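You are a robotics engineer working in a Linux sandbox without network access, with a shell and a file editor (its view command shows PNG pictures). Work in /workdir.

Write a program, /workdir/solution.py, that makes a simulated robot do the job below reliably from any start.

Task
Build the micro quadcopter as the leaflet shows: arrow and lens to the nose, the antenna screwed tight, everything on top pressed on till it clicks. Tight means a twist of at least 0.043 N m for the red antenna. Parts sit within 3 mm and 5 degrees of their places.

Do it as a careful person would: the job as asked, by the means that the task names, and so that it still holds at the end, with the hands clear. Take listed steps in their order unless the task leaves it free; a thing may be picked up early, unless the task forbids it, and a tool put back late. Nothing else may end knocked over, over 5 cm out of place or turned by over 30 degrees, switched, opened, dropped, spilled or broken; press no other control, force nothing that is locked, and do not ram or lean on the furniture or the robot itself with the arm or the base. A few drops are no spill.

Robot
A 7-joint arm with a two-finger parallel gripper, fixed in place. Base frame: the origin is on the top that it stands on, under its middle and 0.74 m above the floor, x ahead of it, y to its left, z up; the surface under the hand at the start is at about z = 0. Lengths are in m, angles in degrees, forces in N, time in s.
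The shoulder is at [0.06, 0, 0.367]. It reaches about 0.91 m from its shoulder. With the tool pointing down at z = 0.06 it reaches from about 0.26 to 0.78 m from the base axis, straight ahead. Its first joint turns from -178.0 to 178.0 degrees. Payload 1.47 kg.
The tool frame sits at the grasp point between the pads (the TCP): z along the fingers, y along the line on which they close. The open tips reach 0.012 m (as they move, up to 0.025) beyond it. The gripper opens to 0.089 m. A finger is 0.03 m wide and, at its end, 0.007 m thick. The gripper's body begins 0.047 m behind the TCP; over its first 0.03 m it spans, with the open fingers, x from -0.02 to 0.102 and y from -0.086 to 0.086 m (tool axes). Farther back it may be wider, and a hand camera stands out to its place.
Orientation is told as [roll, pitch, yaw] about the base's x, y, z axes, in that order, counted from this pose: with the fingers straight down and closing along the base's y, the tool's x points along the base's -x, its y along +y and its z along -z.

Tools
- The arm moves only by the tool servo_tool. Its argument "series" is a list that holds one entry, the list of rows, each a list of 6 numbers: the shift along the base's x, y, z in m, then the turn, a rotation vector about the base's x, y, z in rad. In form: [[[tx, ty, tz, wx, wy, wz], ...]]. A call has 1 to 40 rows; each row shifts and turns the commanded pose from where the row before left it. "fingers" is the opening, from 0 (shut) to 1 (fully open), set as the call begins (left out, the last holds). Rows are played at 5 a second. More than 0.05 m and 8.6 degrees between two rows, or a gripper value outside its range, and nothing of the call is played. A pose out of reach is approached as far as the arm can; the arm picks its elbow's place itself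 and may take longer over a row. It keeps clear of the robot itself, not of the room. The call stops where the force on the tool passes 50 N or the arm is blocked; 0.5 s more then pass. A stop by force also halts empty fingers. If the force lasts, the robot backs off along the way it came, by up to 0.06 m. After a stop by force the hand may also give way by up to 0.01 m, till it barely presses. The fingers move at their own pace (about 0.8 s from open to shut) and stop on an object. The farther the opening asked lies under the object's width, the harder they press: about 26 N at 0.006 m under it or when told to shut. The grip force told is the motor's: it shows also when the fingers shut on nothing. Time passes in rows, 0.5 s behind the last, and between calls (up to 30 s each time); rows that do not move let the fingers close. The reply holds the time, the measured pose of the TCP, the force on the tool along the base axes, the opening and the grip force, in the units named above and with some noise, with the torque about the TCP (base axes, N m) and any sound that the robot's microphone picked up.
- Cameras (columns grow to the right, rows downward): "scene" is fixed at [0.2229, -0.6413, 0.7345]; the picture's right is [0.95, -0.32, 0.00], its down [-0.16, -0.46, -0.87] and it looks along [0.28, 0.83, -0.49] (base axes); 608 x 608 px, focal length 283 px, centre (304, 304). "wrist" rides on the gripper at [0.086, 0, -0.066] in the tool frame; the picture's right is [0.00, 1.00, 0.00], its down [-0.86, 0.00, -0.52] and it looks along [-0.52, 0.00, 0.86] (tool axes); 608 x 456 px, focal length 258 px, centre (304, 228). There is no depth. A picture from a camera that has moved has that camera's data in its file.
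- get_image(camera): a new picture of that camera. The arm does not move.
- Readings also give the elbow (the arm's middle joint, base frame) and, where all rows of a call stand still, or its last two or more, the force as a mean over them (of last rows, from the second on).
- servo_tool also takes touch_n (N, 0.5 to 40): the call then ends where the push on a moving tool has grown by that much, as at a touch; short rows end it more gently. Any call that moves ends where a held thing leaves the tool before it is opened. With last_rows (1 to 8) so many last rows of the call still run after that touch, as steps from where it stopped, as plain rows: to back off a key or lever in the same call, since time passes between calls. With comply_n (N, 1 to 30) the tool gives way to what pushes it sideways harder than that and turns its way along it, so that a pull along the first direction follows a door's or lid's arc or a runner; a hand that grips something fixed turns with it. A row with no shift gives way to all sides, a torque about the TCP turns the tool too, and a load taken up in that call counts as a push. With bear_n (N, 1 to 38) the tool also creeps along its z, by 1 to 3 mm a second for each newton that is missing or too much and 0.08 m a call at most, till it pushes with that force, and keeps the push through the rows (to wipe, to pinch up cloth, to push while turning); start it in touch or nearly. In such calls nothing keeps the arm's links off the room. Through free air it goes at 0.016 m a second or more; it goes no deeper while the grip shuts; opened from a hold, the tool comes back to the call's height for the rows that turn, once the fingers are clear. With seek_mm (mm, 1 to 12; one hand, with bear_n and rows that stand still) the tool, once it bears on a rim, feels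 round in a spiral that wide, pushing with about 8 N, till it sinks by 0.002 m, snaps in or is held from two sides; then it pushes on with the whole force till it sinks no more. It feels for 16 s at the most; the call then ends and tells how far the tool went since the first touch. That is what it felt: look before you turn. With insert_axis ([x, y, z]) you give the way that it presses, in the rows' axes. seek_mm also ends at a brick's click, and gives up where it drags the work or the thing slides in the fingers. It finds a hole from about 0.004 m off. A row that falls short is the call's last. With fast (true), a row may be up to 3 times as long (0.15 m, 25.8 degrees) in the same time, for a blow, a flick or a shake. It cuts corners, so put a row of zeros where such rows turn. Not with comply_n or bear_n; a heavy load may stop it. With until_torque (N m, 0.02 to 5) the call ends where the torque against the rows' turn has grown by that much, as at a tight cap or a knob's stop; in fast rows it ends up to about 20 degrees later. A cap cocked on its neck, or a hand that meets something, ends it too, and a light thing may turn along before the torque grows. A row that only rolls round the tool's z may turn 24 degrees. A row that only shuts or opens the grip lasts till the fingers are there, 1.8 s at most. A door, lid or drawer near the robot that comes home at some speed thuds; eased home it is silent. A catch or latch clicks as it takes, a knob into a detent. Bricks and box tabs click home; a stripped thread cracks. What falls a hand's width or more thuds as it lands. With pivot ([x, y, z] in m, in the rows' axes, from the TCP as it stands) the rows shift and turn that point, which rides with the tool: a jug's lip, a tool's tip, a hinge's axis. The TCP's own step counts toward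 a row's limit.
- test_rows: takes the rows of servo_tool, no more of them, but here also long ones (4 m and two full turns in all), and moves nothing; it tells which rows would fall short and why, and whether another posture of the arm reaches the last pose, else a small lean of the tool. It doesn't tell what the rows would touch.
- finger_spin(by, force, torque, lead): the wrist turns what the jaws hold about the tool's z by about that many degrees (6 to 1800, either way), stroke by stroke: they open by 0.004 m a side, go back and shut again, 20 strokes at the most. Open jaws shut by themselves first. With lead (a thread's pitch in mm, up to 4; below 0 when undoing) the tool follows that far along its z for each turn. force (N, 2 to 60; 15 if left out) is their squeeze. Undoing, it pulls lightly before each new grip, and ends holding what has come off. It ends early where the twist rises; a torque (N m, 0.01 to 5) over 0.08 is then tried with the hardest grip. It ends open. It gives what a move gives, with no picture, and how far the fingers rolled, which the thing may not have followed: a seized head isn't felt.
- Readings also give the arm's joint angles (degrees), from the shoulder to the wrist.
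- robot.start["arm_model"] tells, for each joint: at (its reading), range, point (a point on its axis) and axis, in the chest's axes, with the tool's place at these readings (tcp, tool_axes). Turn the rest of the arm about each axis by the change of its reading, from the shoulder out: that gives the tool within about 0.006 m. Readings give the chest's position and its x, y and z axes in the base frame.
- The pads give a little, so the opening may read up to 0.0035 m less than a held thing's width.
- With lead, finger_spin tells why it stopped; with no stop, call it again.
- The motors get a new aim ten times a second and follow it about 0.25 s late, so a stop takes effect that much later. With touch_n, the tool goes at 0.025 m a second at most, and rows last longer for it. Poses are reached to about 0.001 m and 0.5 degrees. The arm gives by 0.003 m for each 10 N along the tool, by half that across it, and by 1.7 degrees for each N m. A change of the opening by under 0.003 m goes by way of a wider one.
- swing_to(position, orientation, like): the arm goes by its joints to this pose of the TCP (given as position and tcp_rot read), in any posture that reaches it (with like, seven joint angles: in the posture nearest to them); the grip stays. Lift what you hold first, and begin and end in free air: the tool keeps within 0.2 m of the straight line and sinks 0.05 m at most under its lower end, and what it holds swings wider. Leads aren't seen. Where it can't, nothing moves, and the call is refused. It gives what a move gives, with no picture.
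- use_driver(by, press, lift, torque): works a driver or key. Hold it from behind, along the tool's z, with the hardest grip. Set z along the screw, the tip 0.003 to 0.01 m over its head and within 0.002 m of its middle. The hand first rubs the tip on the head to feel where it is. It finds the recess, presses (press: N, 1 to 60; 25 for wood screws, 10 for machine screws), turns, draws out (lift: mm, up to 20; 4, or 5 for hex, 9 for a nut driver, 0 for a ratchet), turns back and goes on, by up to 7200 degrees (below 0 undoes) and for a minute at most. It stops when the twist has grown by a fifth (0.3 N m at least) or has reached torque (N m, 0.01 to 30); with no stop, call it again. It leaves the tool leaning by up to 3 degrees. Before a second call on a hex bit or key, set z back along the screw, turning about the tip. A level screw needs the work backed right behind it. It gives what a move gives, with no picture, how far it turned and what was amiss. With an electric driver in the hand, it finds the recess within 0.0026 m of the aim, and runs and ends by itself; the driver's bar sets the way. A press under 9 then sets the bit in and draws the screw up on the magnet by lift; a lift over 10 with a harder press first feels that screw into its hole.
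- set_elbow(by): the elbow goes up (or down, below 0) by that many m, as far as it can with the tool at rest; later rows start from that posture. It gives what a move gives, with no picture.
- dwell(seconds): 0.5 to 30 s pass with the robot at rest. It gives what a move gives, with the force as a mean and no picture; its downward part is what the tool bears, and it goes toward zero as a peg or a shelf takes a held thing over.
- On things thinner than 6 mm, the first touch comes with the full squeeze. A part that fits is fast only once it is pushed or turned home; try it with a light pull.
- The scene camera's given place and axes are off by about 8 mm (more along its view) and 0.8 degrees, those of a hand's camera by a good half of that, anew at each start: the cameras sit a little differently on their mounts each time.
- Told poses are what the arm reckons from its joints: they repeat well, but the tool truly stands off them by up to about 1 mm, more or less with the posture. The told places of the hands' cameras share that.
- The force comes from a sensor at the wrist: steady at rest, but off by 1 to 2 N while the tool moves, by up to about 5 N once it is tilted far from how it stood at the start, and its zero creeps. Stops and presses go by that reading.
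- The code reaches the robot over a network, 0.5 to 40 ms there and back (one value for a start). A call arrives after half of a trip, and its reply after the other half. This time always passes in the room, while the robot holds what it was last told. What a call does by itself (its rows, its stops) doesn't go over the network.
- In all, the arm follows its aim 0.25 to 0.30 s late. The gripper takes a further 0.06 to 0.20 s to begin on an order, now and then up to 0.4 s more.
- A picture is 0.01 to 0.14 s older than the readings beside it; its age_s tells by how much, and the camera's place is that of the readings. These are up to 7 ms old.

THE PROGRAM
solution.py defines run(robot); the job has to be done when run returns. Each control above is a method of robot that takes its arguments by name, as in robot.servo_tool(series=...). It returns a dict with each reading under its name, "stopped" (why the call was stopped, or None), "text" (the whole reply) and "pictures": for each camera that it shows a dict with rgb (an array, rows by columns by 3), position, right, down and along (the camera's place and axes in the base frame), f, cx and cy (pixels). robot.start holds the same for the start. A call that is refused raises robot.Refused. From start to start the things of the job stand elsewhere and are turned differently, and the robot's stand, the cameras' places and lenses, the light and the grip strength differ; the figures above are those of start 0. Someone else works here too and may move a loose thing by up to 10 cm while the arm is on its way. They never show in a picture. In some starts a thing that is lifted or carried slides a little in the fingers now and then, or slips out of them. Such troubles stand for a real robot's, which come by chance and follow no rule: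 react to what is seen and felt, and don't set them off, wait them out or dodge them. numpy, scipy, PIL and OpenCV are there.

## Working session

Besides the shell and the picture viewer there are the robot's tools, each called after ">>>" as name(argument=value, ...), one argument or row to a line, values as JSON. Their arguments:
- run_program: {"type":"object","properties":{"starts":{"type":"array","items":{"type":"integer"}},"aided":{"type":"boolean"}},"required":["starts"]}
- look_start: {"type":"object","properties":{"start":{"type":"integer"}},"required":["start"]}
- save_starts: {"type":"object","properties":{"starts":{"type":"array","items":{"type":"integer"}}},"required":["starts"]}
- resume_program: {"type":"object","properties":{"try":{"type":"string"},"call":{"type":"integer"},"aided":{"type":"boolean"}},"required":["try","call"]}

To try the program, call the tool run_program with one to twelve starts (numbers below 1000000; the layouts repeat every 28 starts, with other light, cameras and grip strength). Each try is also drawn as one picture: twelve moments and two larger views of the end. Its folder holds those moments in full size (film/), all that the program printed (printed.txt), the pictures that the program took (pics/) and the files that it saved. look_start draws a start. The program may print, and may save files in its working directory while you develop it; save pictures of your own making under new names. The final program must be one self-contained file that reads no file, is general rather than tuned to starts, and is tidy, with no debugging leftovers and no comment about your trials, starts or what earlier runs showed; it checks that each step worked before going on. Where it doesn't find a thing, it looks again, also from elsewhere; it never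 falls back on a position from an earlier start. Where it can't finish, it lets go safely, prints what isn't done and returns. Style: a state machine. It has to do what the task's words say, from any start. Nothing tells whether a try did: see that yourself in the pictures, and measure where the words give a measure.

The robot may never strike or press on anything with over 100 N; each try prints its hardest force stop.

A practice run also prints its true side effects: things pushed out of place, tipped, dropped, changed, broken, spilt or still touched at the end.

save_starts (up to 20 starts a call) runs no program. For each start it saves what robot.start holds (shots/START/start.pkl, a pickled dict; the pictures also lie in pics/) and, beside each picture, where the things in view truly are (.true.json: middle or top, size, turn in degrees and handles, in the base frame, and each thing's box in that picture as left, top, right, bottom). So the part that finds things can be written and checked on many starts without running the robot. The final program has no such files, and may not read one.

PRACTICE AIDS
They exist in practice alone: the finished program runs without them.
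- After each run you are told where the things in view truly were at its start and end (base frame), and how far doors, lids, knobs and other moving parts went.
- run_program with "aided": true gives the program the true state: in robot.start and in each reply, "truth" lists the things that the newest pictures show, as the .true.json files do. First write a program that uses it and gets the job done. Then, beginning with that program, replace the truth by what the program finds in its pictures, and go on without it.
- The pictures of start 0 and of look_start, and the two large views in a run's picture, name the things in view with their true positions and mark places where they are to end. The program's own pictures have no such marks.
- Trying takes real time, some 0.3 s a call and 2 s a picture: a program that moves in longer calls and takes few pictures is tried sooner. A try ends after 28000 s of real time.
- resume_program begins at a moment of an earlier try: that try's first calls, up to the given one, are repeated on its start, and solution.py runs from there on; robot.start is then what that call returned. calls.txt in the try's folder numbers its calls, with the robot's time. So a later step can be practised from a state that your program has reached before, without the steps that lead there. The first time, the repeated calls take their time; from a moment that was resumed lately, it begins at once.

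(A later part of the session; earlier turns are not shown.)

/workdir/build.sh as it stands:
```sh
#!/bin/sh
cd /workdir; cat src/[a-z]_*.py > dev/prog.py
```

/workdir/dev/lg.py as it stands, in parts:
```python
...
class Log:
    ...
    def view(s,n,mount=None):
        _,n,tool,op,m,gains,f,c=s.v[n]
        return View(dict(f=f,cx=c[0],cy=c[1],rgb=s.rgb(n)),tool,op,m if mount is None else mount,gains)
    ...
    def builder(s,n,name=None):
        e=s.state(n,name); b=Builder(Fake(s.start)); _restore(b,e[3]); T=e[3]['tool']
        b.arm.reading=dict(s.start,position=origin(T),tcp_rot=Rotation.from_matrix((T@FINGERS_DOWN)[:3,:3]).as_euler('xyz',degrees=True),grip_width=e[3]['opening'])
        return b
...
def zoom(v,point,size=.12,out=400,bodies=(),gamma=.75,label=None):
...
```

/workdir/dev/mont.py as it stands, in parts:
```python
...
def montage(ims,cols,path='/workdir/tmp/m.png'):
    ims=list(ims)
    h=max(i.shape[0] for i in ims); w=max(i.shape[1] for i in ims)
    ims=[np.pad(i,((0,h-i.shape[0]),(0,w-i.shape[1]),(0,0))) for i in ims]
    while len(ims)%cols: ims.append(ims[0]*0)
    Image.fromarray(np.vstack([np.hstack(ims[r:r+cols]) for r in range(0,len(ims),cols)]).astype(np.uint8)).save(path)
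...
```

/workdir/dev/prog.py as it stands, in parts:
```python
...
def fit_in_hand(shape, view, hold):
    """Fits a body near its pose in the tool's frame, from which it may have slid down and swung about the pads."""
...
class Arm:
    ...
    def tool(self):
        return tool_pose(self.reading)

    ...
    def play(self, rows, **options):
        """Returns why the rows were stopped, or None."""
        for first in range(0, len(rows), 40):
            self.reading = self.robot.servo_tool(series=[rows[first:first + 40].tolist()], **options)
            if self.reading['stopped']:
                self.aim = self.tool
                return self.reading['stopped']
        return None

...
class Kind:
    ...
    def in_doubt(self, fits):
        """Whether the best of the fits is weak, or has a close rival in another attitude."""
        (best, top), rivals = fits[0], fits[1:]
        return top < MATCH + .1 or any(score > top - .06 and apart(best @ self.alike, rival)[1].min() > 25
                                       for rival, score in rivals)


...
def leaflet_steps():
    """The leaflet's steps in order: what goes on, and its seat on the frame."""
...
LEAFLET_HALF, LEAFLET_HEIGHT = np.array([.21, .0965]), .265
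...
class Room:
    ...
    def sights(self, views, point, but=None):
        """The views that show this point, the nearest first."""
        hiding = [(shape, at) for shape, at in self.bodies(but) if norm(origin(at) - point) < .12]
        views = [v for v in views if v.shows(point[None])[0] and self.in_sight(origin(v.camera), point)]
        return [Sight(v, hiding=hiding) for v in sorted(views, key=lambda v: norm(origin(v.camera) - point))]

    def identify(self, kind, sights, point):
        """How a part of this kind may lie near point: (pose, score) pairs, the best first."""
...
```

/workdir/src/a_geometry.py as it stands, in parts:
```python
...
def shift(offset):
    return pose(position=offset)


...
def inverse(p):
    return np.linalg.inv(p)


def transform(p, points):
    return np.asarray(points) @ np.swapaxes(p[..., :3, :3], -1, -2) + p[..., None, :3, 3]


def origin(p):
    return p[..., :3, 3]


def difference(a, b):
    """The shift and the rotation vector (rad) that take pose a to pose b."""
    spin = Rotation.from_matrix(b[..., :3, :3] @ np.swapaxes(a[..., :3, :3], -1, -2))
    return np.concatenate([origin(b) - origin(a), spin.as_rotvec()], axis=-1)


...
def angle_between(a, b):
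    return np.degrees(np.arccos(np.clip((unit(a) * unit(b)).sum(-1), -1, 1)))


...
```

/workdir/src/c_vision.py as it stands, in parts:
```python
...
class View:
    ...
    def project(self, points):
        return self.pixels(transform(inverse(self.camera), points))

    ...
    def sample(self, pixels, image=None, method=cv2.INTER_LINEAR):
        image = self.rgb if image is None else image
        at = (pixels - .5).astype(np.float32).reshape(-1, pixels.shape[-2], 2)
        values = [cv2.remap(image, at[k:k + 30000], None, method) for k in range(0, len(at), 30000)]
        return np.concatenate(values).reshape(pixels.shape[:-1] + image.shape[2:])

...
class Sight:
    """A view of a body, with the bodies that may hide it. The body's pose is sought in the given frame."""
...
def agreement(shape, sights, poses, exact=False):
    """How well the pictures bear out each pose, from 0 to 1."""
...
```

```bash
cd /workdir && ls runs | tail -20; for d in runs/016* runs/017* runs/018* runs/019*; do echo "--- $d"; cat $d/printed.txt | cut -c1-150 | head -70; done
```

```text
009_start25
009_start27
009_start4
010_start0
011_start0
012_start0
013_start0
014_start0
015_start1
015_start10
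015_start13
015_start16
015_start21
015_start27
015_start6
015_start8
016_start6
017_start6
018_start6
019_start6
--- runs/016_start6
[0.0, 0.0, -16.0]/11 {'touch_n': 10} [ 0.7  0.2 -7. ] [-0.3, -0.3, 0.5] 0.0168 snap, pop in row 9: 
 tool's z of: [270.0, -160.0]
chest position: [0.0001, 0.0001, 0.3671]
chest axes: [[1.0, 0.0, 0.0], [0.0, 1.0, 0.0], [0.0, 0.0, 1.0]]
heard: snap, pop
stopped in row 9: the force on the tool changed by as much as was asked; the commanded pose now lies on the row's line, as far along as the tool got
[0.0, 0.0, -12.0]/12 {'touch_n': 25} [ 1.2  0.2 -7.3] [-1.1, -0.8, 0.9] 0.0168  in row 12:
[0.0, 0.0, 9.0]/4  [0.6 0.2 1.3] [-0.1, -0.3, -0.7] 0.0168  
[0.0, 0.0, -5.0]/4 {'touch_n': 3} [ 0.7  0.1 -3.2] [-0.2, 0.2, -0.9] 0.0168  
[0.0, 0.0, -12.0]/12 {'touch_n': 12} [ 0.9  0.3 -7.4] [-0.5, -0.8, 1.1] 0.0168  in row 10:
[0.0, 0.0, 14.0]/4  [ 0.6 -0.2  6.6] [0.1, 0.1, -0.7] 0.0168  
[0.0, 0.0, -10.0]/4 {'touch_n': 3} [ 0.6  0.2 -3.2] [-0.2, 0.2, -1.1] 0.0168  
[0.0, 0.0, -12.0]/12 {'touch_n': 12} [ 0.8  0.5 -7.2] [-0.4, -0.5, 0.5] 0.0168  in row 10:
[0.0, 0.0, 25.0]/4  [ 0.7  0.4 17. ] [0.1, 0.0, -0.5] 0.0168  
[0.0, 0.0, -21.0]/4 {'touch_n': 3} [ 0.8 -0.1 -3.5] [0.1, -0.4, -0.3] 0.0168  
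[0.0, 0.0, -12.0]/12 {'touch_n': 12} [ 0.8  0.1 -7.5] [-0.4, -0.5, 0.7] 0.0168  in row 11:
--- runs/017_start6
[0.0, 0.0, -4.0]/3 {'touch_n': 2} [ 0.4  0.1 -3.6] [-0.1, 0.1, -0.5] 0.0168  
[0.0, 0.0, -0.5]/1  [ 0.5  0.1 -3.5] [-0.7, 0.0, -0.8] 0.0168  
[0.0, 0.0, -0.5]/1  [ 0.2  0.1 -4.6] [0.0, -0.5, -1.0] 0.0168  
[0.0, 0.0, -0.5]/1  [ 0.2  0.1 -4.6] [0.1, -0.4, -0.6] 0.0168  
[0.0, 0.0, -0.5]/1  [ 0.4  0.1 -5.8] [0.0, -0.4, -0.2] 0.0168  
[0.0, 0.0, -0.5]/1  [ 0.4  0.  -5.8] [0.0, -0.1, -0.3] 0.0168  
[0.0, 0.0, -0.5]/1  [ 0.4  0.  -5.8] [-0.2, -0.1, -0.2] 0.0168  
[0.0, 0.0, -0.5]/1  [ 0.5  0.1 -6.1] [-0.1, -0.3, 2.1] 0.0168  
[0.0, 0.0, 0.0]/1 {'fingers': 0.27} [ 0.5  0.  -7.1] [-0.2, 0.1, 0.5] 0.0241  
[0.0, 0.0, 20.0]/3  [ 0.7  0.1 13.3] [-0.1, 0.3, -0.1] 0.0241  
[0.0, 0.0, 0.0]/1 {'fingers': 0} [ 0.8  0.1 13.3] [-0.3, 0.1, -0.3] 0.0  
[0.0, 0.0, -15.0]/10 {'touch_n': 10} [0.8 0.1 4.6] [-0.3, -0.2, 0.1] 0.0 snap, pop in row 10:
[0.0, 0.0, 30.0]/3  [ 0.9 -0.1 34.9] [-0.1, -0.5, 0.0] 0.0  
--- runs/018_start6
[0.0, 0.0, -5.0]/3 {'touch_n': 2} [ 0.5 -0.1 -4.6] [-0.1, -0.5, -0.1] 0.0168  
[0.0, 0.0, -0.3]/1  [ 0.5  0.1 -4.6] [-0.2, -0.4, -0.5] 0.0168  
[0.0, 0.0, -0.3]/1  [ 0.5  0.1 -4.6] [-0.3, -0.3, -0.8] 0.0168  
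[0.0, 0.0, -0.3]/1  [ 0.4 -0.1 -5.8] [0.0, 0.1, -0.6] 0.0168  
[0.0, 0.0, -0.3]/1  [ 0.4 -0.1 -5.8] [0.1, -0.2, -0.7] 0.0168  
[0.0, 0.0, -0.3]/1  [ 0.4 -0.1 -5.8] [-0.1, 0.0, -0.8] 0.0168  
[0.0, 0.0, -0.3]/1  [ 0.5  0.  -5.9] [-0.1, -0.3, 0.5] 0.0168  
[0.0, 0.0, -0.3]/1  [ 0.6  0.  -6.2] [-0.5, -0.4, 2.0] 0.0168  
[0.0, 0.0, -0.3]/1  [ 0.5  0.  -6.9] [-0.7, -1.2, 0.6] 0.0168 snap 
[0.0, 0.0, -0.3]/1  [ 0.5  0.1 -6.9] [-0.8, -1.2, 0.4] 0.0168  
[0.0, 0.0, -0.3]/1  [ 0.5  0.1 -6.9] [-1.5, -1.7, 2.4] 0.0168  
[0.0, 0.0, -0.3]/1  [ 0.5  0.  -7. ] [-1.1, -1.4, 2.5] 0.0168  
[0.0, 0.0, -0.3]/1  [ 0.5  0.  -7. ] [-1.2, -1.4, 2.6] 0.0168  
[0.0, 0.0, -0.3]/1  [ 0.5  0.  -7. ] [-1.1, -1.5, 2.5] 0.0168  
[0.0, 0.0, -0.3]/1  [ 0.5  0.  -7. ] [-2.0, -2.0, 5.2] 0.0168  
[0.0, 0.0, -0.3]/1  [ 0.5  0.  -7. ] [-1.9, -2.0, 5.1] 0.0168  
[0.0, 0.0, -0.3]/1  [ 0.5  0.  -7. ] [-2.0, -2.0, 5.0] 0.0168  
[0.0, 0.0, -0.3]/1  [ 0.5  0.  -7. ] [-3.1, -3.0, 7.3] 0.0168  
[0.0, 0.0, -0.3]/1  [ 0.6  0.  -7. ] [-2.8, -2.8, 7.2] 0.0168  
[0.0, 0.0, -0.3]/1  [ 0.6  0.  -7. ] [-3.1, -3.0, 7.3] 0.0168  
[0.0, 0.0, -0.3]/1  [ 0.6  0.  -7. ] [-3.0, -3.0, 7.7] 0.0168  
[0.0, 0.0, -0.3]/1  [ 0.9  0.4 -7.2] [-2.8, -2.9, 8.5] 0.0168 pop 
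[0.0, 0.0, -0.3]/1  [ 0.9  0.4 -7.2] [-2.8, -2.7, 8.4] 0.0168  
[0.0, 0.0, -0.3]/1  [ 0.9  0.4 -7.2] [-2.7, -2.8, 8.3] 0.0168  
[0.0, 0.0, -0.3]/1  [ 1.   0.4 -7.2] [-3.5, -3.4, 9.5] 0.0168  
[0.0, 0.0, -0.3]/1  [ 0.9  0.2 -7.1] [-4.4, -4.1, 11.8] 0.0168  
[0.0, 0.0, -0.3]/1  [ 0.9  0.2 -7.1] [-4.4, -4.3, 11.6] 0.0168  
[0.0, 0.0, -0.3]/1  [ 0.9  0.3 -7.1] [-4.4, -4.3, 11.5] 0.0168  
[0.0, 0.0, -0.3]/1  [ 1.   0.3 -7.1] [-5.6, -4.9, 14.3] 0.0168  
[0.0, 0.0, -0.3]/1  [ 1.   0.3 -7.1] [-5.4, -4.9, 14.2] 0.0168  
[0.0, 0.0, -0.3]/1  [ 1.   0.3 -7.1] [-5.4, -4.6, 14.1] 0.0168  
--- runs/019_start6
[0.0, 0.0, -16.0]/11 {'touch_n': 10} [ 0.7  0.2 -7. ] [-0.3, -0.3, 0.5] 0.0168 snap, pop in row 9: 
[0.0, 0.0, 0.0]/1 {'fingers': 0.6} [ 0.7  0.2 -7. ] [-0.1, -0.2, 0.0] 0.0532  
[0.0, 0.0, -21.3]/4 {'touch_n': 3} [  0.9   0.6 -28.4] [-0.1, -0.3, 0.1] 0.0532  
[0.0, 0.0, 0.0]/1 {'fingers': 0} [  0.4   0.1 -28.5] [-0.5, -0.3, -0.2] 0.0384 snap 
[0.0, 0.0, -0.7]/1  [  0.4   0.1 -28.5] [-1.3, -0.8, 2.4] 0.0384  
[0.0, 0.0, -0.7]/1  [  0.4   0.1 -28.5] [-1.3, -0.7, 2.4] 0.0384  
[0.0, 0.0, -0.7]/1  [  0.4   0.1 -28.5] [-2.3, -1.3, 4.6] 0.0384  
[0.0, 0.0, -0.7]/1  [  0.5   0.2 -28.5] [-3.1, -2.6, 7.0] 0.0384  
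[0.0, 0.0, -0.7]/1  [  0.5   0.2 -28.5] [-3.1, -2.3, 7.0] 0.0384  
[0.0, 0.0, -0.7]/1  [  0.5   0.2 -28.5] [-3.8, -3.0, 9.5] 0.0384  
[0.0, 0.0, -0.7]/1  [  0.5   0.2 -28.5] [-4.7, -3.8, 11.7] 0.0384  
[0.0, 0.0, -0.7]/1  [  0.5   0.2 -28.5] [-4.9, -3.8, 11.6] 0.0384  
[0.0, 0.0, 12.0]/4  [  0.4  -0.2 -22.8] [0.1, 0.0, -1.3] 0.0384  
[0.0, 0.0, -5.0]/4 {'touch_n': 2} [  0.6  -0.1 -24.9] [-0.3, -0.6, -0.9] 0.0384  in row 4: 
[0.0, 0.0, -0.7]/1  [  0.6  -0.2 -25.2] [-0.1, -0.3, -1.1] 0.0384  
[0.0, 0.0, -0.7]/1  [  0.6  -0.1 -26.1] [-0.2, -0.6, -0.9] 0.0384  
[0.0, 0.0, -0.7]/1  [  0.5  -0.1 -26.5] [0.2, -0.2, -1.2] 0.0384  
[0.0, 0.0, -0.7]/1  [  0.4  -0.2 -28.1] [0.1, -0.4, -1.2] 0.0384  
[0.0, 0.0, -0.7]/1  [  0.4  -0.2 -28.1] [0.2, -0.5, -1.2] 0.0384  
[0.0, 0.0, -0.7]/1  [  0.4  -0.1 -28.6] [-0.4, -0.5, 1.4] 0.0384  
[0.0, 0.0, -0.7]/1  [  0.4  -0.1 -28.6] [-0.6, -0.6, 2.9] 0.0384  
[0.0, 0.0, -0.7]/1  [  0.5  -0.1 -28.6] [-1.6, -1.5, 4.8] 0.0384  
[0.0, 0.0, -0.7]/1  [  0.5  -0.1 -28.6] [-1.6, -1.4, 5.1] 0.0384  
[0.0, 0.0, -0.7]/1  [  0.5  -0.1 -28.6] [-2.4, -2.2, 7.3] 0.0384  
[0.0, 0.0, -0.7]/1  [  0.6   0.  -28.6] [-3.4, -2.7, 9.5] 0.0384  
[0.0, 0.0, -0.7]/1  [  0.6   0.  -28.6] [-3.3, -2.8, 9.8] 0.0384  
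[0.0, 0.0, -0.7]/1  [  0.6   0.1 -28.6] [-4.4, -3.4, 12.0] 0.0384  
[0.0, 0.0, -0.7]/1  [  0.6   0.1 -28.6] [-5.3, -4.2, 14.2] 0.0384  
```

```bash
cd /workdir && for r in 015_start1 015_start27 015_start6; do echo "--- $r"; grep -E "== seat|HEARD|touch_n': (10|22)|on_seat" runs/$r/trace.txt | sed -e 's/servo_tool //; s/stopped in row \([0-9]*\): the force on the tool changed by as much as was asked; the commanded pose now lies/touch r\1/; s/, /,/g' -e "s/'//g" | cut -c1-210 | head -64; done
```

```text
--- 015_start1
== seat #43 t=72.2 tries=0 built=0 flight controller (632.0,304.4,18.0) tilt 0.0 yaw 152.6 score 0.64
  #48 t=83.2 14 {touch_n: 10} p=[0.4257,0.2803,0.0627] rot=[-0.2,0.7,90.0] F=[0.0,0.0,0.4] w=0.0328 g=26.8 STOP touch r13 on the rows line,as far along as the tool got
  #49 t=85.7 12 {touch_n: 22} p=[0.4257,0.2803,0.0622] rot=[-0.2,1.0,90.0] F=[0.0,0.1,0.7] w=0.0328 g=27.1 STOP touch r10 on the rows line,as far along as the tool got
  on_seat True clicked=False score 0.61 off (0.6,-0.1,1.3) tilt 0.2 yaw -0.4
== seat #67 t=109.6 tries=0 built=1 camera (371.8,187.6,18.0) tilt 0.0 yaw 93.7 score 0.77
  #72 t=116.6 10 {touch_n: 10} p=[0.4257,0.2352,0.0731] rot=[-0.1,1.9,88.9] F=[-0.5,1.0,0.2] w=0.0188 g=26.9 STOP touch r6 on the rows line,as far along as the tool got
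  #73 t=119.8 12 {touch_n: 22} p=[0.4252,0.2352,0.0696] rot=[-0.2,1.6,88.9] F=[-0.2,0.0,1.5] w=0.0188 g=27.5 STOP touch r12 on the rows line,as far along as the tool got HEARD snap
  on_seat True clicked=True score 0.72 off (0.0,-0.2,0.8) tilt 0.2 yaw -0.7
== seat #92 t=147.0 tries=0 built=2 cover (757.8,301.4,-0.0) tilt 0.0 yaw 107.5 score 0.74
  #97 t=156.0 16 {touch_n: 10} p=[0.4256,0.27,0.0663] rot=[-0.7,10.0,-89.8] F=[0.0,-0.3,0.5] w=0.0383 g=26.8 STOP touch r15 on the rows line,as far along as the tool got HEARD snap
  on_seat True clicked=True score 0.73 off (-0.4,-0.2,0.5) tilt 0.3 yaw 0.2
== seat #119 t=185.8 tries=0 built=3 battery (615.8,228.8,18.0) tilt 0.0 yaw 62.7 score 0.67
  #124 t=194.1 11 {touch_n: 10} p=[0.4254,0.2793,0.09] rot=[0.3,0.2,-89.6] F=[-0.6,-0.5,0.5] w=0.0168 g=26.6 STOP touch r10 on the rows line,as far along as the tool got HEARD snap
  on_seat True clicked=True score 0.74 off (0.2,-0.2,1.0) tilt 0.3 yaw -0.2
== seat #142 t=215.4 tries=0 built=4 antenna (530.9,312.7,18.0) tilt 0.0 yaw 78.0 score 0.72
  on_seat True clicked=True score 0.78 off (-0.4,0.1,0.1) tilt 0.2 yaw 0.3
== seat #174 t=370.4 tries=0 built=5 duct (302.7,224.7,18.0) tilt 0.0 yaw 91.9 score 0.67
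  #179 t=381.9 21 {touch_n: 10} p=[0.375,0.2373,0.0661] rot=[0.0,0.0,16.3] F=[-0.6,-0.5,1.0] w=0.0568 g=26.8 STOP touch r19 on the rows line,as far along as the tool got HEARD snap
  on_seat True clicked=True score 0.73 off (0.3,-0.1,1.0) tilt 0.2 yaw 0.2
== seat #198 t=407.2 tries=0 built=6 duct (284.9,304.6,18.0) tilt 0.0 yaw 120.3 score 0.68
  #203 t=418.1 21 {touch_n: 10} p=[0.3753,0.322,0.0659] rot=[-0.3,0.0,-0.4] F=[-0.4,-0.8,0.7] w=0.0577 g=26.8 STOP touch r19 on the rows line,as far along as the tool got HEARD snap
  on_seat True clicked=True score 0.70 off (-0.6,-0.4,1.1) tilt 0.2 yaw -0.8
== seat #225 t=452.4 tries=0 built=7 duct (148.1,344.8,18.0) tilt 0.0 yaw 27.6 score 0.52
  #230 t=464.9 21 {touch_n: 10} p=[0.475,0.2379,0.0654] rot=[0.4,0.2,-15.2] F=[-0.5,-0.5,1.2] w=0.058 g=26.5 STOP touch r19 on the rows line,as far along as the tool got HEARD snap
  on_seat True clicked=True score 0.64 off (0.2,0.2,0.6) tilt 0.1 yaw -0.4
== seat #275 t=544.1 tries=3 built=8 duct (240.6,128.8,13.0) tilt 25.7 yaw 9.9 score 0.71
  #280 t=554.4 21 {touch_n: 10} p=[0.4781,0.3238,0.0664] rot=[0.6,-10.3,-150.8] F=[-1.2,-0.7,1.2] w=0.0571 g=26.7 STOP touch r19 on the rows line,as far along as the tool got HEARD snap
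  on_seat True clicked=True score 0.64 off (0.2,-0.1,0.8) tilt 0.2 yaw 0.9
== seat #299 t=578.3 tries=0 built=9 orange propeller (479.0,378.6,18.1) tilt 0.0 yaw -22.3 score 0.89
  #304 t=585.3 12 {touch_n: 10} p=[0.3765,0.2382,0.0789] rot=[0.3,0.1,-179.6] F=[-0.3,-0.1,1.3] w=0.0119 g=26.6 STOP touch r11 on the rows line,as far along as the tool got HEARD snap
  on_seat True clicked=True score 0.79 off (0.1,-0.0,0.1) tilt 0.6 yaw 0.5
== seat #322 t=604.1 tries=0 built=10 green propeller (460.0,136.1,14.6) tilt 43.1 yaw -91.2 score 0.74
  #327 t=614.7 12 {touch_n: 10} p=[0.3793,0.3219,0.079] rot=[0.2,-10.0,179.4] F=[-0.7,-1.1,1.2] w=0.0119 g=26.9 STOP touch r11 on the rows line,as far along as the tool got HEARD snap
  on_seat True clicked=True score 0.74 off (0.0,-0.2,0.5) tilt 0.2 yaw -0.2
== seat #345 t=635.1 tries=0 built=11 green propeller (634.9,122.7,0.1) tilt 0.0 yaw 36.0 score 0.67
  #350 t=643.0 12 {touch_n: 10} p=[0.4744,0.2359,0.0848] rot=[-0.1,-9.8,-119.9] F=[-0.3,-0.7,0.8] w=0.0119 g=26.1 STOP touch r11 on the rows line,as far along as the tool got HEARD snap
  on_seat True clicked=True score 0.76 off (-0.3,0.2,0.3) tilt 0.2 yaw 0.6
== seat #368 t=663.4 tries=0 built=12 orange propeller (539.0,377.5,18.1) tilt 0.0 yaw -137.7 score 0.88
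  #373 t=670.2 12 {touch_n: 10} p=[0.4749,0.3219,0.0792] rot=[0.0,0.5,179.6] F=[-0.4,-0.4,1.0] w=0.0119 g=26.8 STOP touch r11 on the rows line,as far along as the tool got HEARD snap
  on_seat True clicked=True score 0.80 off (-0.0,-0.0,0.5) tilt 0.5 yaw 0.0
--- 015_start27
== seat #52 t=99.5 tries=1 built=0 flight controller (360.0,391.5,18.0) tilt 0.0 yaw 142.9 score 0.65
  #57 t=109.8 13 {touch_n: 10} p=[0.3751,0.2759,0.0656] rot=[0.1,20.4,90.5] F=[-0.6,-0.2,0.6] w=0.0328 g=27.7 STOP touch r11 on the rows line,as far along as the tool got
  #58 t=112.3 12 {touch_n: 22} p=[0.3752,0.2762,0.0657] rot=[0.1,20.4,90.5] F=[-1.0,0.0,1.7] w=0.0328 g=27.8 STOP touch r10 on the rows line,as far along as the tool got
  on_seat True clicked=False score 0.69 off (0.2,0.1,1.2) tilt 0.1 yaw 0.2
== seat #79 t=141.7 tries=0 built=1 camera (703.0,210.2,-0.0) tilt 0.0 yaw 59.4 score 0.66
  #84 t=149.3 10 {touch_n: 10} p=[0.3753,0.2304,0.0709] rot=[-0.2,-5.3,89.9] F=[-0.7,0.3,1.9] w=0.0187 g=27.6 STOP touch r8 on the rows line,as far along as the tool got
  #85 t=151.8 12 {touch_n: 22} p=[0.3753,0.2304,0.0707] rot=[0.1,-5.7,89.9] F=[-0.4,0.1,2.7] w=0.0187 g=28.0 STOP touch r10 on the rows line,as far along as the tool got
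  on_seat False clicked=False score 0.76 off (0.2,-0.1,2.0) tilt 0.5 yaw 0.7
  on_seat True clicked=False score 0.79 off (-0.2,0.1,1.8) tilt 0.6 yaw 0.5
== seat #109 t=182.0 tries=0 built=2 cover (579.6,145.4,16.8) tilt 37.6 yaw -166.1 score 0.77
  #114 t=193.9 16 {touch_n: 10} p=[0.3747,0.2768,0.0673] rot=[-0.2,9.8,-90.0] F=[0.1,0.5,-0.1] w=0.0385 g=27.8 STOP touch r15 on the rows line,as far along as the tool got HEARD snap
  on_seat True clicked=True score 0.74 off (-0.1,0.0,0.5) tilt 0.3 yaw -0.1
== seat #132 t=215.3 tries=0 built=3 battery (543.4,233.4,18.0) tilt 0.0 yaw -21.9 score 0.70
  #137 t=221.7 11 {touch_n: 10} p=[0.3748,0.2798,0.0899] rot=[-0.1,0.0,-89.1] F=[-0.5,0.0,0.8] w=0.0173 g=27.7 STOP touch r10 on the rows line,as far along as the tool got HEARD snap
  on_seat True clicked=True score 0.72 off (0.2,0.3,0.4) tilt 0.2 yaw 0.3
== seat #201 t=311.4 tries=3 built=4 antenna (573.6,221.2,17.0) tilt 0.1 yaw -121.2 score 0.76
  on_seat True clicked=True score 0.77 off (0.1,0.4,0.2) tilt 0.6 yaw 0.2
== seat #243 t=483.7 tries=1 built=5 duct (79.4,363.7,15.1) tilt 30.9 yaw 68.9 score 0.68
  #248 t=493.7 21 {touch_n: 10} p=[0.325,0.2374,0.0662] rot=[-1.2,0.2,-149.8] F=[-0.1,0.3,0.5] w=0.0572 g=27.5 STOP touch r19 on the rows line,as far along as the tool got HEARD snap
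  on_seat True clicked=True score 0.63 off (-0.1,0.2,0.3) tilt 0.1 yaw 0.1
== seat #269 t=522.5 tries=0 built=6 duct (507.0,110.0,0.0) tilt 0.0 yaw 34.9 score 0.56
  #275 t=536.6 21 {touch_n: 10} p=[0.3159,0.3265,0.0663] rot=[-0.3,-0.4,-28.9] F=[0.1,0.1,1.0] w=0.0572 g=27.5 STOP touch r19 on the rows line,as far along as the tool got HEARD snap
  on_seat True clicked=True score 0.74 off (0.1,-0.1,1.0) tilt 0.4 yaw 0.3
== seat #302 t=580.7 tries=1 built=7 duct (489.3,250.3,18.0) tilt 0.0 yaw -23.4 score 0.71
  #307 t=592.0 21 {touch_n: 10} p=[0.4252,0.2382,0.0659] rot=[0.5,0.0,0.7] F=[0.2,0.3,0.9] w=0.0576 g=27.4 STOP touch r20 on the rows line,as far along as the tool got HEARD snap
  on_seat True clicked=True score 0.70 off (0.4,-0.4,0.3) tilt 0.2 yaw -0.1
== seat #358 t=679.8 tries=4 built=8 duct (229.6,84.8,0.8) tilt 0.2 yaw 19.8 score 0.55
  #363 t=690.3 21 {touch_n: 10} p=[0.429,0.3215,0.0658] rot=[-0.2,-20.0,175.9] F=[0.4,0.0,1.1] w=0.0576 g=27.2 STOP touch r20 on the rows line,as far along as the tool got HEARD snap
  on_seat True clicked=True score 0.68 off (0.4,0.4,0.3) tilt 0.2 yaw -0.6
== seat #381 t=712.8 tries=0 built=9 orange propeller (228.4,273.5,18.1) tilt 0.0 yaw -177.4 score 0.87
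  #386 t=719.2 12 {touch_n: 10} p=[0.3245,0.2377,0.0795] rot=[0.2,0.0,-179.0] F=[0.3,0.0,0.5] w=0.0119 g=28.1 STOP touch r11 on the rows line,as far along as the tool got HEARD snap
  on_seat True clicked=True score 0.77 off (-0.1,-0.2,0.5) tilt 0.5 yaw 0.2
== seat #404 t=740.7 tries=0 built=10 green propeller (414.2,188.0,18.1) tilt 0.0 yaw 133.0 score 0.79
  #409 t=747.7 12 {touch_n: 10} p=[0.3249,0.3215,0.0841] rot=[-0.2,0.9,-60.2] F=[0.1,-0.4,0.5] w=0.0115 g=28.3 STOP touch r11 on the rows line,as far along as the tool got HEARD snap
  on_seat True clicked=True score 0.78 off (0.1,0.0,0.0) tilt 0.2 yaw -0.4
== seat #443 t=790.7 tries=1 built=11 green propeller (688.1,268.7,-0.8) tilt 0.3 yaw -63.0 score 0.76
  #448 t=798.6 12 {touch_n: 10} p=[0.4282,0.2382,0.0789] rot=[0.2,-9.9,-179.1] F=[0.1,0.3,0.7] w=0.0119 g=27.9 STOP touch r11 on the rows line,as far along as the tool got HEARD snap
  on_seat True clicked=True score 0.78 off (0.1,0.0,-0.5) tilt 0.4 yaw 0.6
== seat #491 t=859.0 tries=1 built=12 orange propeller (555.9,257.3,17.3) tilt 0.5 yaw 44.0 score 0.84
  #496 t=866.7 12 {touch_n: 10} p=[0.4231,0.322,0.0778] rot=[0.0,1.0,-179.8] F=[0.6,0.0,0.2] w=0.0119 g=27.9 STOP touch r12 on the rows line,as far along as the tool got HEARD snap
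  on_seat True clicked=True score 0.76 off (0.3,0.2,-0.1) tilt 0.3 yaw -0.0
--- 015_start6
== seat #43 t=72.9 tries=0 built=0 flight controller (620.3,106.9,0.0) tilt 0.0 yaw -57.9 score 0.65
  #48 t=80.5 13 {touch_n: 10} p=[0.4759,0.2736,0.0622] rot=[0.1,0.2,-89.9] F=[-0.4,-0.2,0.5] w=0.0328 g=23.9 STOP touch r12 on the rows line,as far along as the tool got
  #49 t=83.2 13 {touch_n: 22} p=[0.476,0.2736,0.062] rot=[0.1,0.3,-89.9] F=[-1.0,0.0,1.0] w=0.0328 g=24.2 STOP touch r11 on the rows line,as far along as the tool got
  on_seat True clicked=False score 0.63 off (0.4,0.0,0.8) tilt 0.0 yaw -0.3
== seat #67 t=103.0 tries=0 built=1 camera (603.9,180.0,18.7) tilt 2.2 yaw 46.3 score 0.78
  #72 t=110.1 11 {touch_n: 10} p=[0.4757,0.2311,0.073] rot=[-1.3,3.7,88.5] F=[-1.2,0.3,2.1] w=0.0192 g=24.6 STOP touch r9 on the rows line,as far along as the tool got
  #73 t=113.1 12 {touch_n: 22} p=[0.4756,0.2347,0.069] rot=[-1.2,3.4,88.6] F=[-7.7,-0.6,19.9] w=0.0192 g=23.8 HEARD snap
  on_seat True clicked=True score 0.67 off (0.0,-0.0,1.6) tilt 0.1 yaw -1.4
== seat #91 t=139.0 tries=0 built=2 cover (756.2,107.3,0.0) tilt 0.0 yaw 39.5 score 0.70
  #96 t=149.3 16 {touch_n: 10} p=[0.4758,0.2794,0.067] rot=[0.3,-0.3,-90.2] F=[-0.5,-0.1,0.6] w=0.0384 g=23.6 STOP touch r15 on the rows line,as far along as the tool got HEARD snap
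  on_seat True clicked=True score 0.75 off (-0.0,-0.0,0.7) tilt 0.3 yaw -0.3
== seat #117 t=179.3 tries=0 built=3 battery (518.6,140.3,18.0) tilt 0.0 yaw -135.8 score 0.70
  #122 t=188.1 11 {touch_n: 10} p=[0.476,0.2799,0.0888] rot=[0.0,-0.1,-89.6] F=[-0.3,-0.3,0.2] w=0.0168 g=24.2 STOP touch r10 on the rows line,as far along as the tool got HEARD snap,pop
  #125 t=191.2 10 {touch_n: 10} p=[0.4761,0.28,0.0888] rot=[-0.4,-0.1,-90.1] F=[0.1,-0.4,0.5] w=0.0168 g=24.1 STOP touch r7 on the rows line,as far along as the tool got
  on_seat True clicked=True score 0.76 off (-0.2,0.2,0.1) tilt 0.2 yaw -0.4
== seat #143 t=212.4 tries=0 built=4 antenna (397.5,166.4,18.0) tilt 0.0 yaw 78.6 score 0.74
  on_seat True clicked=True score 0.71 off (0.0,0.4,0.7) tilt 0.6 yaw -0.1
== seat #189 t=387.8 tries=1 built=5 duct (314.7,346.8,18.0) tilt 0.0 yaw 28.2 score 0.64
  #194 t=396.0 21 {touch_n: 10} p=[0.4249,0.2371,0.0667] rot=[0.1,-0.1,-150.6] F=[-0.4,0.0,0.7] w=0.0572 g=23.5 STOP touch r19 on the rows line,as far along as the tool got HEARD snap
  on_seat True clicked=True score 0.51 off (0.1,-0.1,0.6) tilt 0.3 yaw 0.2
== seat #216 t=429.0 tries=0 built=6 duct (235.4,204.8,18.0) tilt 0.0 yaw 0.4 score 0.73
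  #221 t=440.3 21 {touch_n: 10} p=[0.424,0.3221,0.0656] rot=[-0.2,-10.2,-15.4] F=[-1.0,-0.2,1.0] w=0.0576 g=23.7 STOP touch r19 on the rows line,as far along as the tool got HEARD snap
  on_seat True clicked=True score 0.67 off (0.1,0.2,0.8) tilt 0.1 yaw -0.4
== seat #251 t=490.7 tries=1 built=7 duct (610.2,274.6,18.7) tilt 0.2 yaw 32.7 score 0.67
  #256 t=498.9 21 {touch_n: 10} p=[0.527,0.2375,0.0665] rot=[0.3,0.0,179.9] F=[-1.6,0.0,1.5] w=0.0576 g=23.7 STOP touch r19 on the rows line,as far along as the tool got HEARD snap
  on_seat True clicked=True score 0.58 off (0.1,0.1,0.9) tilt 0.3 yaw 0.0
== seat #277 t=530.9 tries=0 built=8 duct (345.2,85.6,0.0) tilt 0.0 yaw 77.4 score 0.50
  #283 t=544.0 21 {touch_n: 10} p=[0.5272,0.3211,0.066] rot=[-0.3,0.2,0.4] F=[-1.8,-0.5,1.3] w=0.058 g=23.8 STOP touch r20 on the rows line,as far along as the tool got HEARD snap
  on_seat True clicked=True score 0.72 off (0.1,-0.1,0.6) tilt 0.1 yaw -0.2
== seat #322 t=604.5 tries=2 built=9 orange propeller (296.5,340.2,18.1) tilt 0.0 yaw 122.1 score 0.88
  #327 t=613.3 12 {touch_n: 10} p=[0.4261,0.2379,0.0787] rot=[-0.3,0.0,179.7] F=[-1.7,-0.5,1.1] w=0.012 g=24.0 STOP touch r11 on the rows line,as far along as the tool got HEARD snap
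  on_seat True clicked=True score 0.73 off (0.0,0.2,1.0) tilt 0.4 yaw -0.3
== seat #345 t=635.5 tries=0 built=10 green propeller (687.5,190.4,18.1) tilt 0.0 yaw -20.8 score 0.81
  #350 t=643.4 12 {touch_n: 10} p=[0.4258,0.3216,0.0782] rot=[-0.5,0.0,180.0] F=[-1.8,-1.1,0.9] w=0.012 g=23.7 STOP touch r11 on the rows line,as far along as the tool got HEARD snap
  on_seat True clicked=True score 0.68 off (0.0,-0.2,0.2) tilt 0.3 yaw -0.2
== seat #383 t=681.7 tries=1 built=11 green propeller (462.6,367.6,18.1) tilt 0.0 yaw -166.3 score 0.79
  #388 t=688.9 12 {touch_n: 10} p=[0.5254,0.2334,0.083] rot=[-0.2,10.3,-91.0] F=[-1.0,-0.3,1.7] w=0.012 g=24.1 STOP touch r11 on the rows line,as far along as the tool got HEARD snap
  on_seat True clicked=True score 0.74 off (-0.1,-0.0,0.9) tilt 0.2 yaw -0.2
== seat #406 t=708.8 tries=0 built=12 orange propeller (428.4,82.5,0.1) tilt 0.0 yaw -47.9 score 0.79
  #411 t=716.5 12 {touch_n: 10} p=[0.5252,0.3214,0.0797] rot=[0.1,0.4,179.8] F=[-1.0,-1.1,1.8] w=0.012 g=23.8 STOP touch r12 on the rows line,as far along as the tool got HEARD snap
  on_seat True clicked=True score 0.75 off (0.1,0.1,0.3) tilt 0.4 yaw 0.0
```

```bash
cd /workdir && ls tmp | head -100; ls runs | head -40; ls runs/015_start1 runs/015_start1/film
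```

```text
a1.py
a2.py
board.py
cal.pkl
col.py
f1.py
f2.py
f3.py
f4.py
fits.pkl
m.png
m2.png
mnt.py
mount0.pkl
o.txt
p_antenna.png
p_battery.png
p_camera.png
p_controller.png
p_cover.png
p_duct.png
p_frame.png
p_propeller.png
reach.py
t1.py
t2.py
t3.py
t4.py
t5.py
t6.py
t7.py
t8.py
t9.py
tab.py
tab2.py
u1.py
u2.py
u3.py
u4.py
u5.py
v7.py
v8.py
v9.py
003_start5
004_start0
005_start0
006_start0
007_start0
008_start17
008_start2
008_start21
008_start25
009_start1
009_start10
009_start17
009_start19
009_start2
009_start25
009_start27
009_start4
010_start0
011_start0
012_start0
013_start0
014_start0
015_start1
015_start10
015_start13
015_start16
015_start21
015_start27
015_start6
015_start8
016_start6
017_start6
018_start6
019_start6
runs/015_start1:
calls.txt
film
film.png
log.pkl
pics
printed.txt
solution.py
trace.txt

runs/015_start1/film:
00_0s.png
01_24s.png
02_70s.png
03_93s.png
04_120s.png
05_151s.png
06_194s.png
07_279s.png
08_385s.png
09_459s.png
10_573s.png
11_675s.png
```

```bash
cd /workdir && cat > tmp/l1.py <<'EOF'
import sys; sys.path.insert(0,'/workdir/dev')
from lg import *
L=Log('015_start1')
b=L.builder(40)
r=b.room
ims=[]
for n in list(L.v)[:9]:
    v=L.view(n)
    # rectify the leaflet face
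    W,H=900,600
    x=np.linspace(-LEAFLET_HALF[0],LEAFLET_HALF[0],W); u=np.linspace(1,0,H)
    Xg,U=np.meshgrid(x,u)
    P=transform(r.leaflet,np.stack([Xg,LEAFLET_HALF[1]*(U-1),LEAFLET_HEIGHT*U],-1))
    s=v.sample(v.project(P),v.free).mean()
    print(n,s)
    if s>.3: ims.append((s,np.clip(v.sample(v.project(P),method=cv2.INTER_CUBIC),0,255).astype(np.uint8)))
ims.sort(key=lambda a:-a[0])
montage([i for _,i in ims[:2]],1)
EOF
python tmp/l1.py
```

```text
3 0.32066724
4 0.32066724
7 0.0
10 0.289343
13 0.19000226
16 0.5700558
19 0.1952049
22 0.055254165
25 0.072921775
```

View /workdir/tmp/m.png

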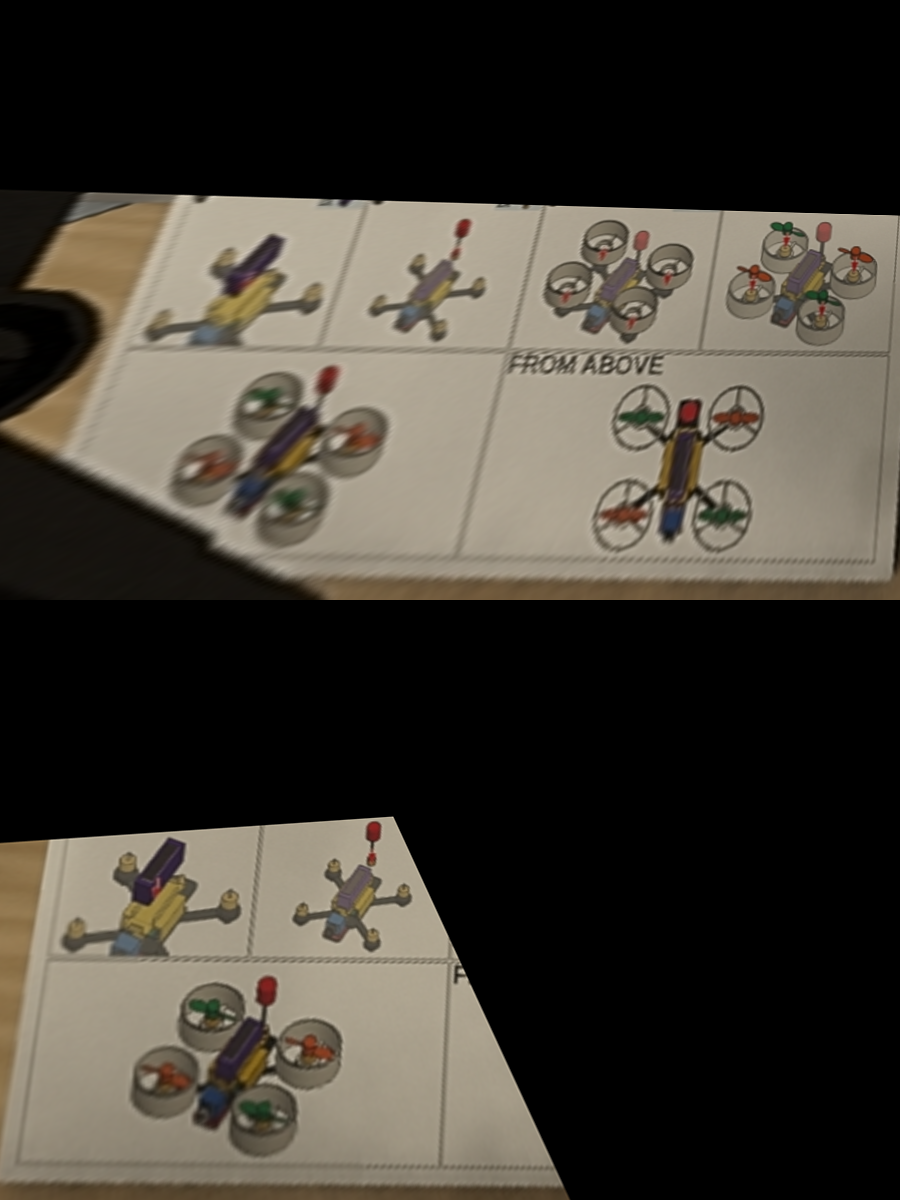

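```bash
cd /workdir && ./build.sh && cat > tmp/b1.py <<'EOF'
import sys; sys.path.insert(0,'/workdir/dev')
from lg import *
L=Log('015_start8')
groups=[((163,166,169),'up'),((190,193,196),'side'),((215,227,239),'up'),((253,256,268),'up'),((287,290,293),'side'),((312,315,318),'down'),((338,341,344),'side'),((363,366,369),'up')]
ims=[]
for ns,truth in groups:
    b=L.builder(ns[0],'inspect'); it=b.item; r=b.room
    vs=[L.view(n) for n in ns]
    for k in (2,3):
        fits=r.identify(it.kind,r.sights(vs[:k],it.centre,it),it.centre)
        print(ns[:k],truth,it.kind.in_doubt(fits),[(round(s,2),round(angle_between(p[:3,2],Z))) for p,s in fits])
    c=origin(fits[0][0]@shift(it.kind.shape.middle))
    ims+= [zoom(v,c,.09,220,label=truth) for v in vs[:2]]
montage(ims,4)
EOF
python tmp/b1.py
```

```text
(163, 166) up True [(np.float64(0.62), 0), (np.float64(0.59), 0), (np.float64(0.59), 180), (np.float64(0.58), 180)]
(163, 166, 169) up True [(np.float64(0.65), 0), (np.float64(0.62), 180), (np.float64(0.61), 0), (np.float64(0.6), 180)]
(190, 193) side False [(np.float64(0.73), 90), (np.float64(0.7), 90), (np.float64(0.64), 180), (np.float64(0.63), 90)]
(190, 193, 196) side False [(np.float64(0.73), 86), (np.float64(0.67), 90), (np.float64(0.62), 180), (np.float64(0.61), 90)]
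(215, 227) up True [(np.float64(0.71), 0), (np.float64(0.67), 180), (np.float64(0.66), 0), (np.float64(0.61), 19)]
(215, 227, 239) up True [(np.float64(0.68), 0), (np.float64(0.63), 180), (np.float64(0.63), 0), (np.float64(0.58), 15)]
(253, 256) up True [(np.float64(0.7), 0), (np.float64(0.66), 180), (np.float64(0.65), 0), (np.float64(0.64), 180)]
(253, 256, 268) up True [(np.float64(0.72), 0), (np.float64(0.68), 0), (np.float64(0.67), 180), (np.float64(0.66), 180)]
(287, 290) side True [(np.float64(0.69), 90), (np.float64(0.67), 180), (np.float64(0.67), 90), (np.float64(0.67), 180)]
(287, 290, 293) side True [(np.float64(0.71), 96), (np.float64(0.69), 90), (np.float64(0.67), 180), (np.float64(0.67), 180)]
(312, 315) down True [(np.float64(0.72), 180), (np.float64(0.71), 180), (np.float64(0.67), 104), (np.float64(0.65), 153)]
(312, 315, 318) down False [(np.float64(0.71), 180), (np.float64(0.71), 180), (np.float64(0.65), 103), (np.float64(0.64), 103)]
(338, 341) side False [(np.float64(0.7), 90), (np.float64(0.62), 113), (np.float64(0.62), 180), (np.float64(0.6), 180)]
(338, 341, 344) side True [(np.float64(0.67), 90), (np.float64(0.65), 90), (np.float64(0.63), 180), (np.float64(0.62), 180)]
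(363, 366) up True [(np.float64(0.69), 0), (np.float64(0.66), 0), (np.float64(0.63), 180), (np.float64(0.62), 180)]
(363, 366, 369) up True [(np.float64(0.69), 0), (np.float64(0.65), 0), (np.float64(0.63), 180), (np.float64(0.58), 17)]
```

View /workdir/tmp/m.png

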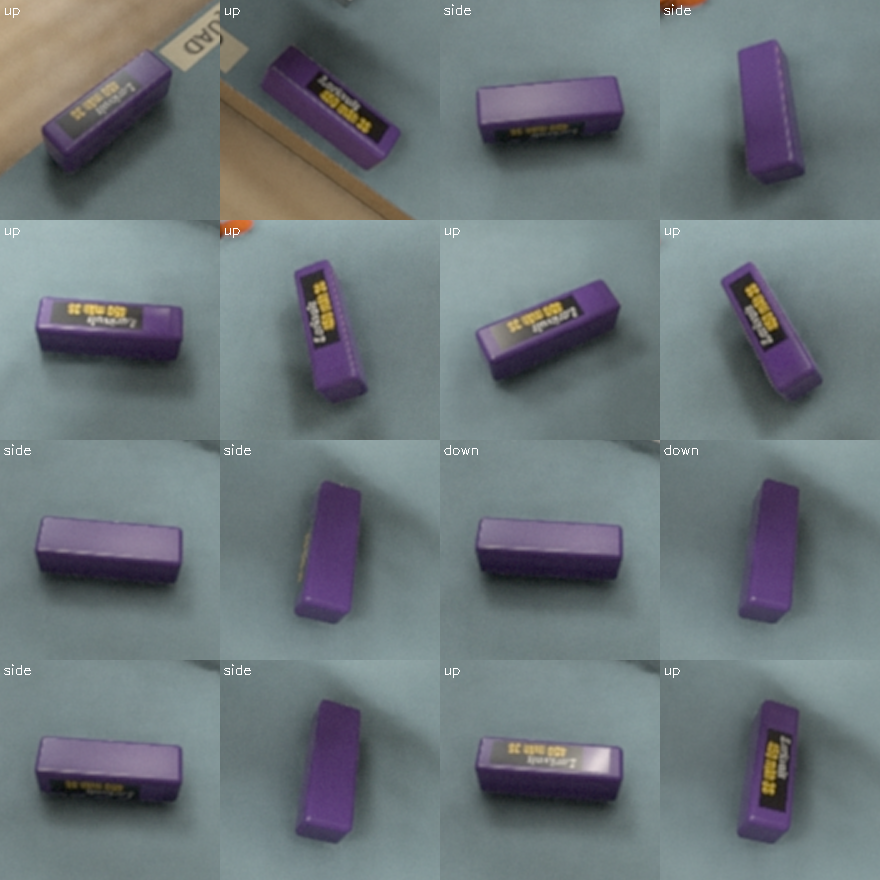

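```bash
cd /workdir && cat tmp/a2.py; grep -nE "#11[2-9] |#12[0-4] |hold " runs/015_start10/trace.txt | sed -n 1,30p | cut -c1-170
```

```text
import sys; sys.path.insert(0,'/workdir/dev')
from lg import *
import prog, collections
kinds={s.kind.name:s.kind for s in leaflet_steps()}
res=collections.defaultdict(list); rng=np.random.default_rng(0)
for s in (1,6,8,10,13,16,21,27):
    L=Log(f'015_start{s}'); prior=None
    for i,e in enumerate(L.e):
        if e[0]=='state' and e[1]=='grip': prior=None
        if e[0]=='hold':
            if prior is None:
                nxt=[x for x in L.e[i:] if x[0]=='state'][0][3]
                prior=cur=inverse(nxt['plan']['tool'])
            k=kinds[e[2]]; m=shift(k.shape.middle); v=L.view(e[1])
            t=time.time(); new,sc=fit_in_hand(k.shape,v,cur); t=time.time()-t
            d=difference(prior@m,new@m)*[1e3,1e3,1e3,57,57,57]
            if norm(d[:3])>1.8 or abs(d[4])>2.5 or sc<.42: print(s,e[1],e[2],d,round(sc,2),round(t,2))
            cur=new
            # simulated slide
            dz=rng.choice([.002,.004,.008]); a=rng.choice([0,0,8,-8,15])
            c=origin(new@m); g=inverse(v.tool)[:3,:3]@Z
            wrong=shift(c+dz*g)@turn(Y,a)@shift(-c)@new
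            rec,sc2=fit_in_hand(k.shape,v,wrong); r=difference(v.tool@new@m,v.tool@rec@m)*[1e3,1e3,1e3,57,57,57]
            res[e[2]].append((dz*1e3,a,norm(r[:2]),r[2],norm(r[3:5]),d[4]))
for k,r in res.items():
    r=np.array(r); print(k,len(r),'pitch sd',r[:,5].std().round(2),'lateral p50/p90/max',np.percentile(r[:,2],[50,90,100]),'z',np.percentile(abs(r[:,3]),[50,90,100]),'tilt',np.percentile(r[:,4],[50,90,100]))
52:  hold moved 0.80 turned 1.3 score 0.56 part (516.4,120.1,46.7) tilt 32.9 yaw 128.6
56:  hold moved 0.06 turned 0.6 score 0.53 part (475.2,280.5,58.6) tilt 0.6 yaw -0.4
82:  hold moved 0.47 turned 1.9 score 0.59 part (690.8,224.6,57.2) tilt 1.6 yaw 25.6
86:  hold moved 0.39 turned 2.4 score 0.57 part (475.3,234.6,54.2) tilt 1.9 yaw 1.4
112:  hold moved 0.18 turned 0.5 score 0.67 part (678.6,360.6,57.6) tilt 0.6 yaw -128.1
116:  hold moved 0.34 turned 0.3 score 0.64 part (474.4,280.5,62.3) tilt 0.2 yaw -0.1
137:  #112 image
139:  #114 t=176.9 servo_tool 9 {'touch_n': 4} p=[0.7881, 0.1565, 0.0241] rot=[-0.2, 10.1, 171.6] F=[0.7, -0.2, -0.2] w=0.0729 g=0.0
140:  #115 t=178.6 servo_tool 1 {'fingers': 0.0} p=[0.7881, 0.1562, 0.0241] rot=[0.1, 10.1, 171.6] F=[0.0, 0.2, -0.1] w=0.0581 g=27.6
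141:  #116 t=180.2 servo_tool 5 {} p=[0.7884, 0.1559, 0.0637] rot=[0.1, 10.1, 171.6] F=[-0.1, -0.2, -1.0] w=0.0581 g=27.8
142:  #117 image
143:  hold moved 0.26 turned 0.4 score 0.63 part (781.2,157.1,48.1) tilt 90.2 yaw 23.9
144:== set_down #117 t=180.2 tries=0 built=3 battery (780.8,157.8,8.3) tilt 90.0 yaw 3.5 score 0.71
145:  #119 t=183.1 servo_tool 11 {} p=[0.6521, 0.1997, 0.0676] rot=[0.2, 10.0, -160.7] F=[0.1, 0.1, -0.7] w=0.0581 g=28.0
146:  #120 image
147:  hold moved 0.42 turned 2.7 score 0.62 part (645.1,197.4,52.4) tilt 93.0 yaw 22.4
148:  #122 t=185.2 servo_tool 7 {} p=[0.6528, 0.1991, 0.0681] rot=[0.2, 8.1, -159.6] F=[0.0, 0.0, -0.6] w=0.0581 g=27.6
149:  #123 image
150:  hold moved 0.04 turned 0.1 score 0.64 part (645.4,196.5,53.2) tilt 95.0 yaw 22.4
151:  #124 t=187.0 servo_tool 6 {'touch_n': 3} p=[0.6527, 0.1988, 0.0456] rot=[0.2, 8.1, -159.6] F=[0.0, -0.1, -0.6] w=0.0581 g=28.1
172:  hold moved 0.77 turned 1.0 score 0.72 part (643.4,197.5,65.9) tilt 89.8 yaw -96.5
176:  hold moved 0.26 turned 0.3 score 0.71 part (653.0,199.5,44.8) tilt 15.2 yaw -158.4
198:  hold moved 0.11 turned 0.5 score 0.60 part (652.3,199.4,58.6) tilt 0.4 yaw -158.5
202:  hold moved 0.21 turned 0.4 score 0.63 part (474.1,280.5,74.5) tilt 0.4 yaw -0.4
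231:  hold moved 0.48 turned 0.5 score 0.67 part (168.8,356.9,39.3) tilt 0.5 yaw 70.7
235:  hold moved 0.30 turned 0.7 score 0.63 part (475.7,328.4,61.1) tilt 0.5 yaw 44.9
241:  hold moved 0.23 turned 1.2 score 0.65 part (475.4,326.8,60.5) tilt 0.5 yaw 44.3
276:  hold moved 0.35 turned 1.5 score 0.54 part (234.3,305.7,58.6) tilt 0.3 yaw 118.9
280:  hold moved 0.28 turned 0.9 score 0.67 part (425.1,236.6,70.1) tilt 0.2 yaw -118.9
305:  hold moved 0.53 turned 0.4 score 0.61 part (320.1,344.1,59.3) tilt 0.3 yaw 118.9
```

```bash
cd /workdir && cat > tmp/b2.py <<'EOF'
import sys; sys.path.insert(0,'/workdir/dev')
from lg import *
kinds={s.kind.name:s.kind for s in leaflet_steps()}
ims=[]
for s,n in ((10,117),(8,277),(8,129),(21,99)):
    L=Log(f'015_start{s}')
    i=[i for i,e in enumerate(L.e) if e[0]=='hold' and e[1]==n][0]; e=L.e[i]
    g=max(j for j in range(i) if L.e[j][0]=='state' and L.e[j][1]=='grip')
    nxt=[x for x in L.e[g+1:] if x[0]=='state'][0][3]
    prior=inverse(nxt['plan']['tool'])
    k=kinds[e[2]]; m=shift(k.shape.middle); v=L.view(n)
    new,sc=fit_in_hand(k.shape,v,prior)
    print(s,n,e[2],difference(prior@m,new@m)*[1e3,1e3,1e3,57,57,57],sc,agreement(k.shape,[Sight(v,in_hand=True,frame=v.tool)],np.array([prior]),True), 'old',difference(prior@m,e[3]@m)*[1e3,1e3,1e3,57,57,57])
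    c=origin(v.tool@prior@m)
    ims+=[zoom(v,c,.08,400,[(k.shape,v.tool@prior)],label='prior'),zoom(v,c,.08,400,[(k.shape,v.tool@new)],label='new')]
montage(ims,4)
EOF
python tmp/b2.py
```

```text
10 117 battery [  0.63  -0.39   0.01   0.2  -12.03   0.12] 0.7062053149957299 [0.57] old [ 0.88 -0.16 -0.28 -0.01 -0.34 -0.25]
8 277 battery [  0.4   -0.09   2.12   0.45 -65.41  -0.03] 0.6463152361116128 [0.57] old [-0.4  -0.12  0.18  0.05  6.63 -0.1 ]
8 129 camera [-1.16 -0.03  0.25  0.18 -5.99  0.08] 0.6704219868961416 [0.51] old [-0.71 -0.02 -0.21  0.14 -4.81  0.11]
21 99 camera [-0.83  0.24  2.05 -0.63  7.14 -0.51] 0.6409346814421397 [0.47] old [ 0.11  0.28  1.21 -0.23  6.75 -1.32]
```

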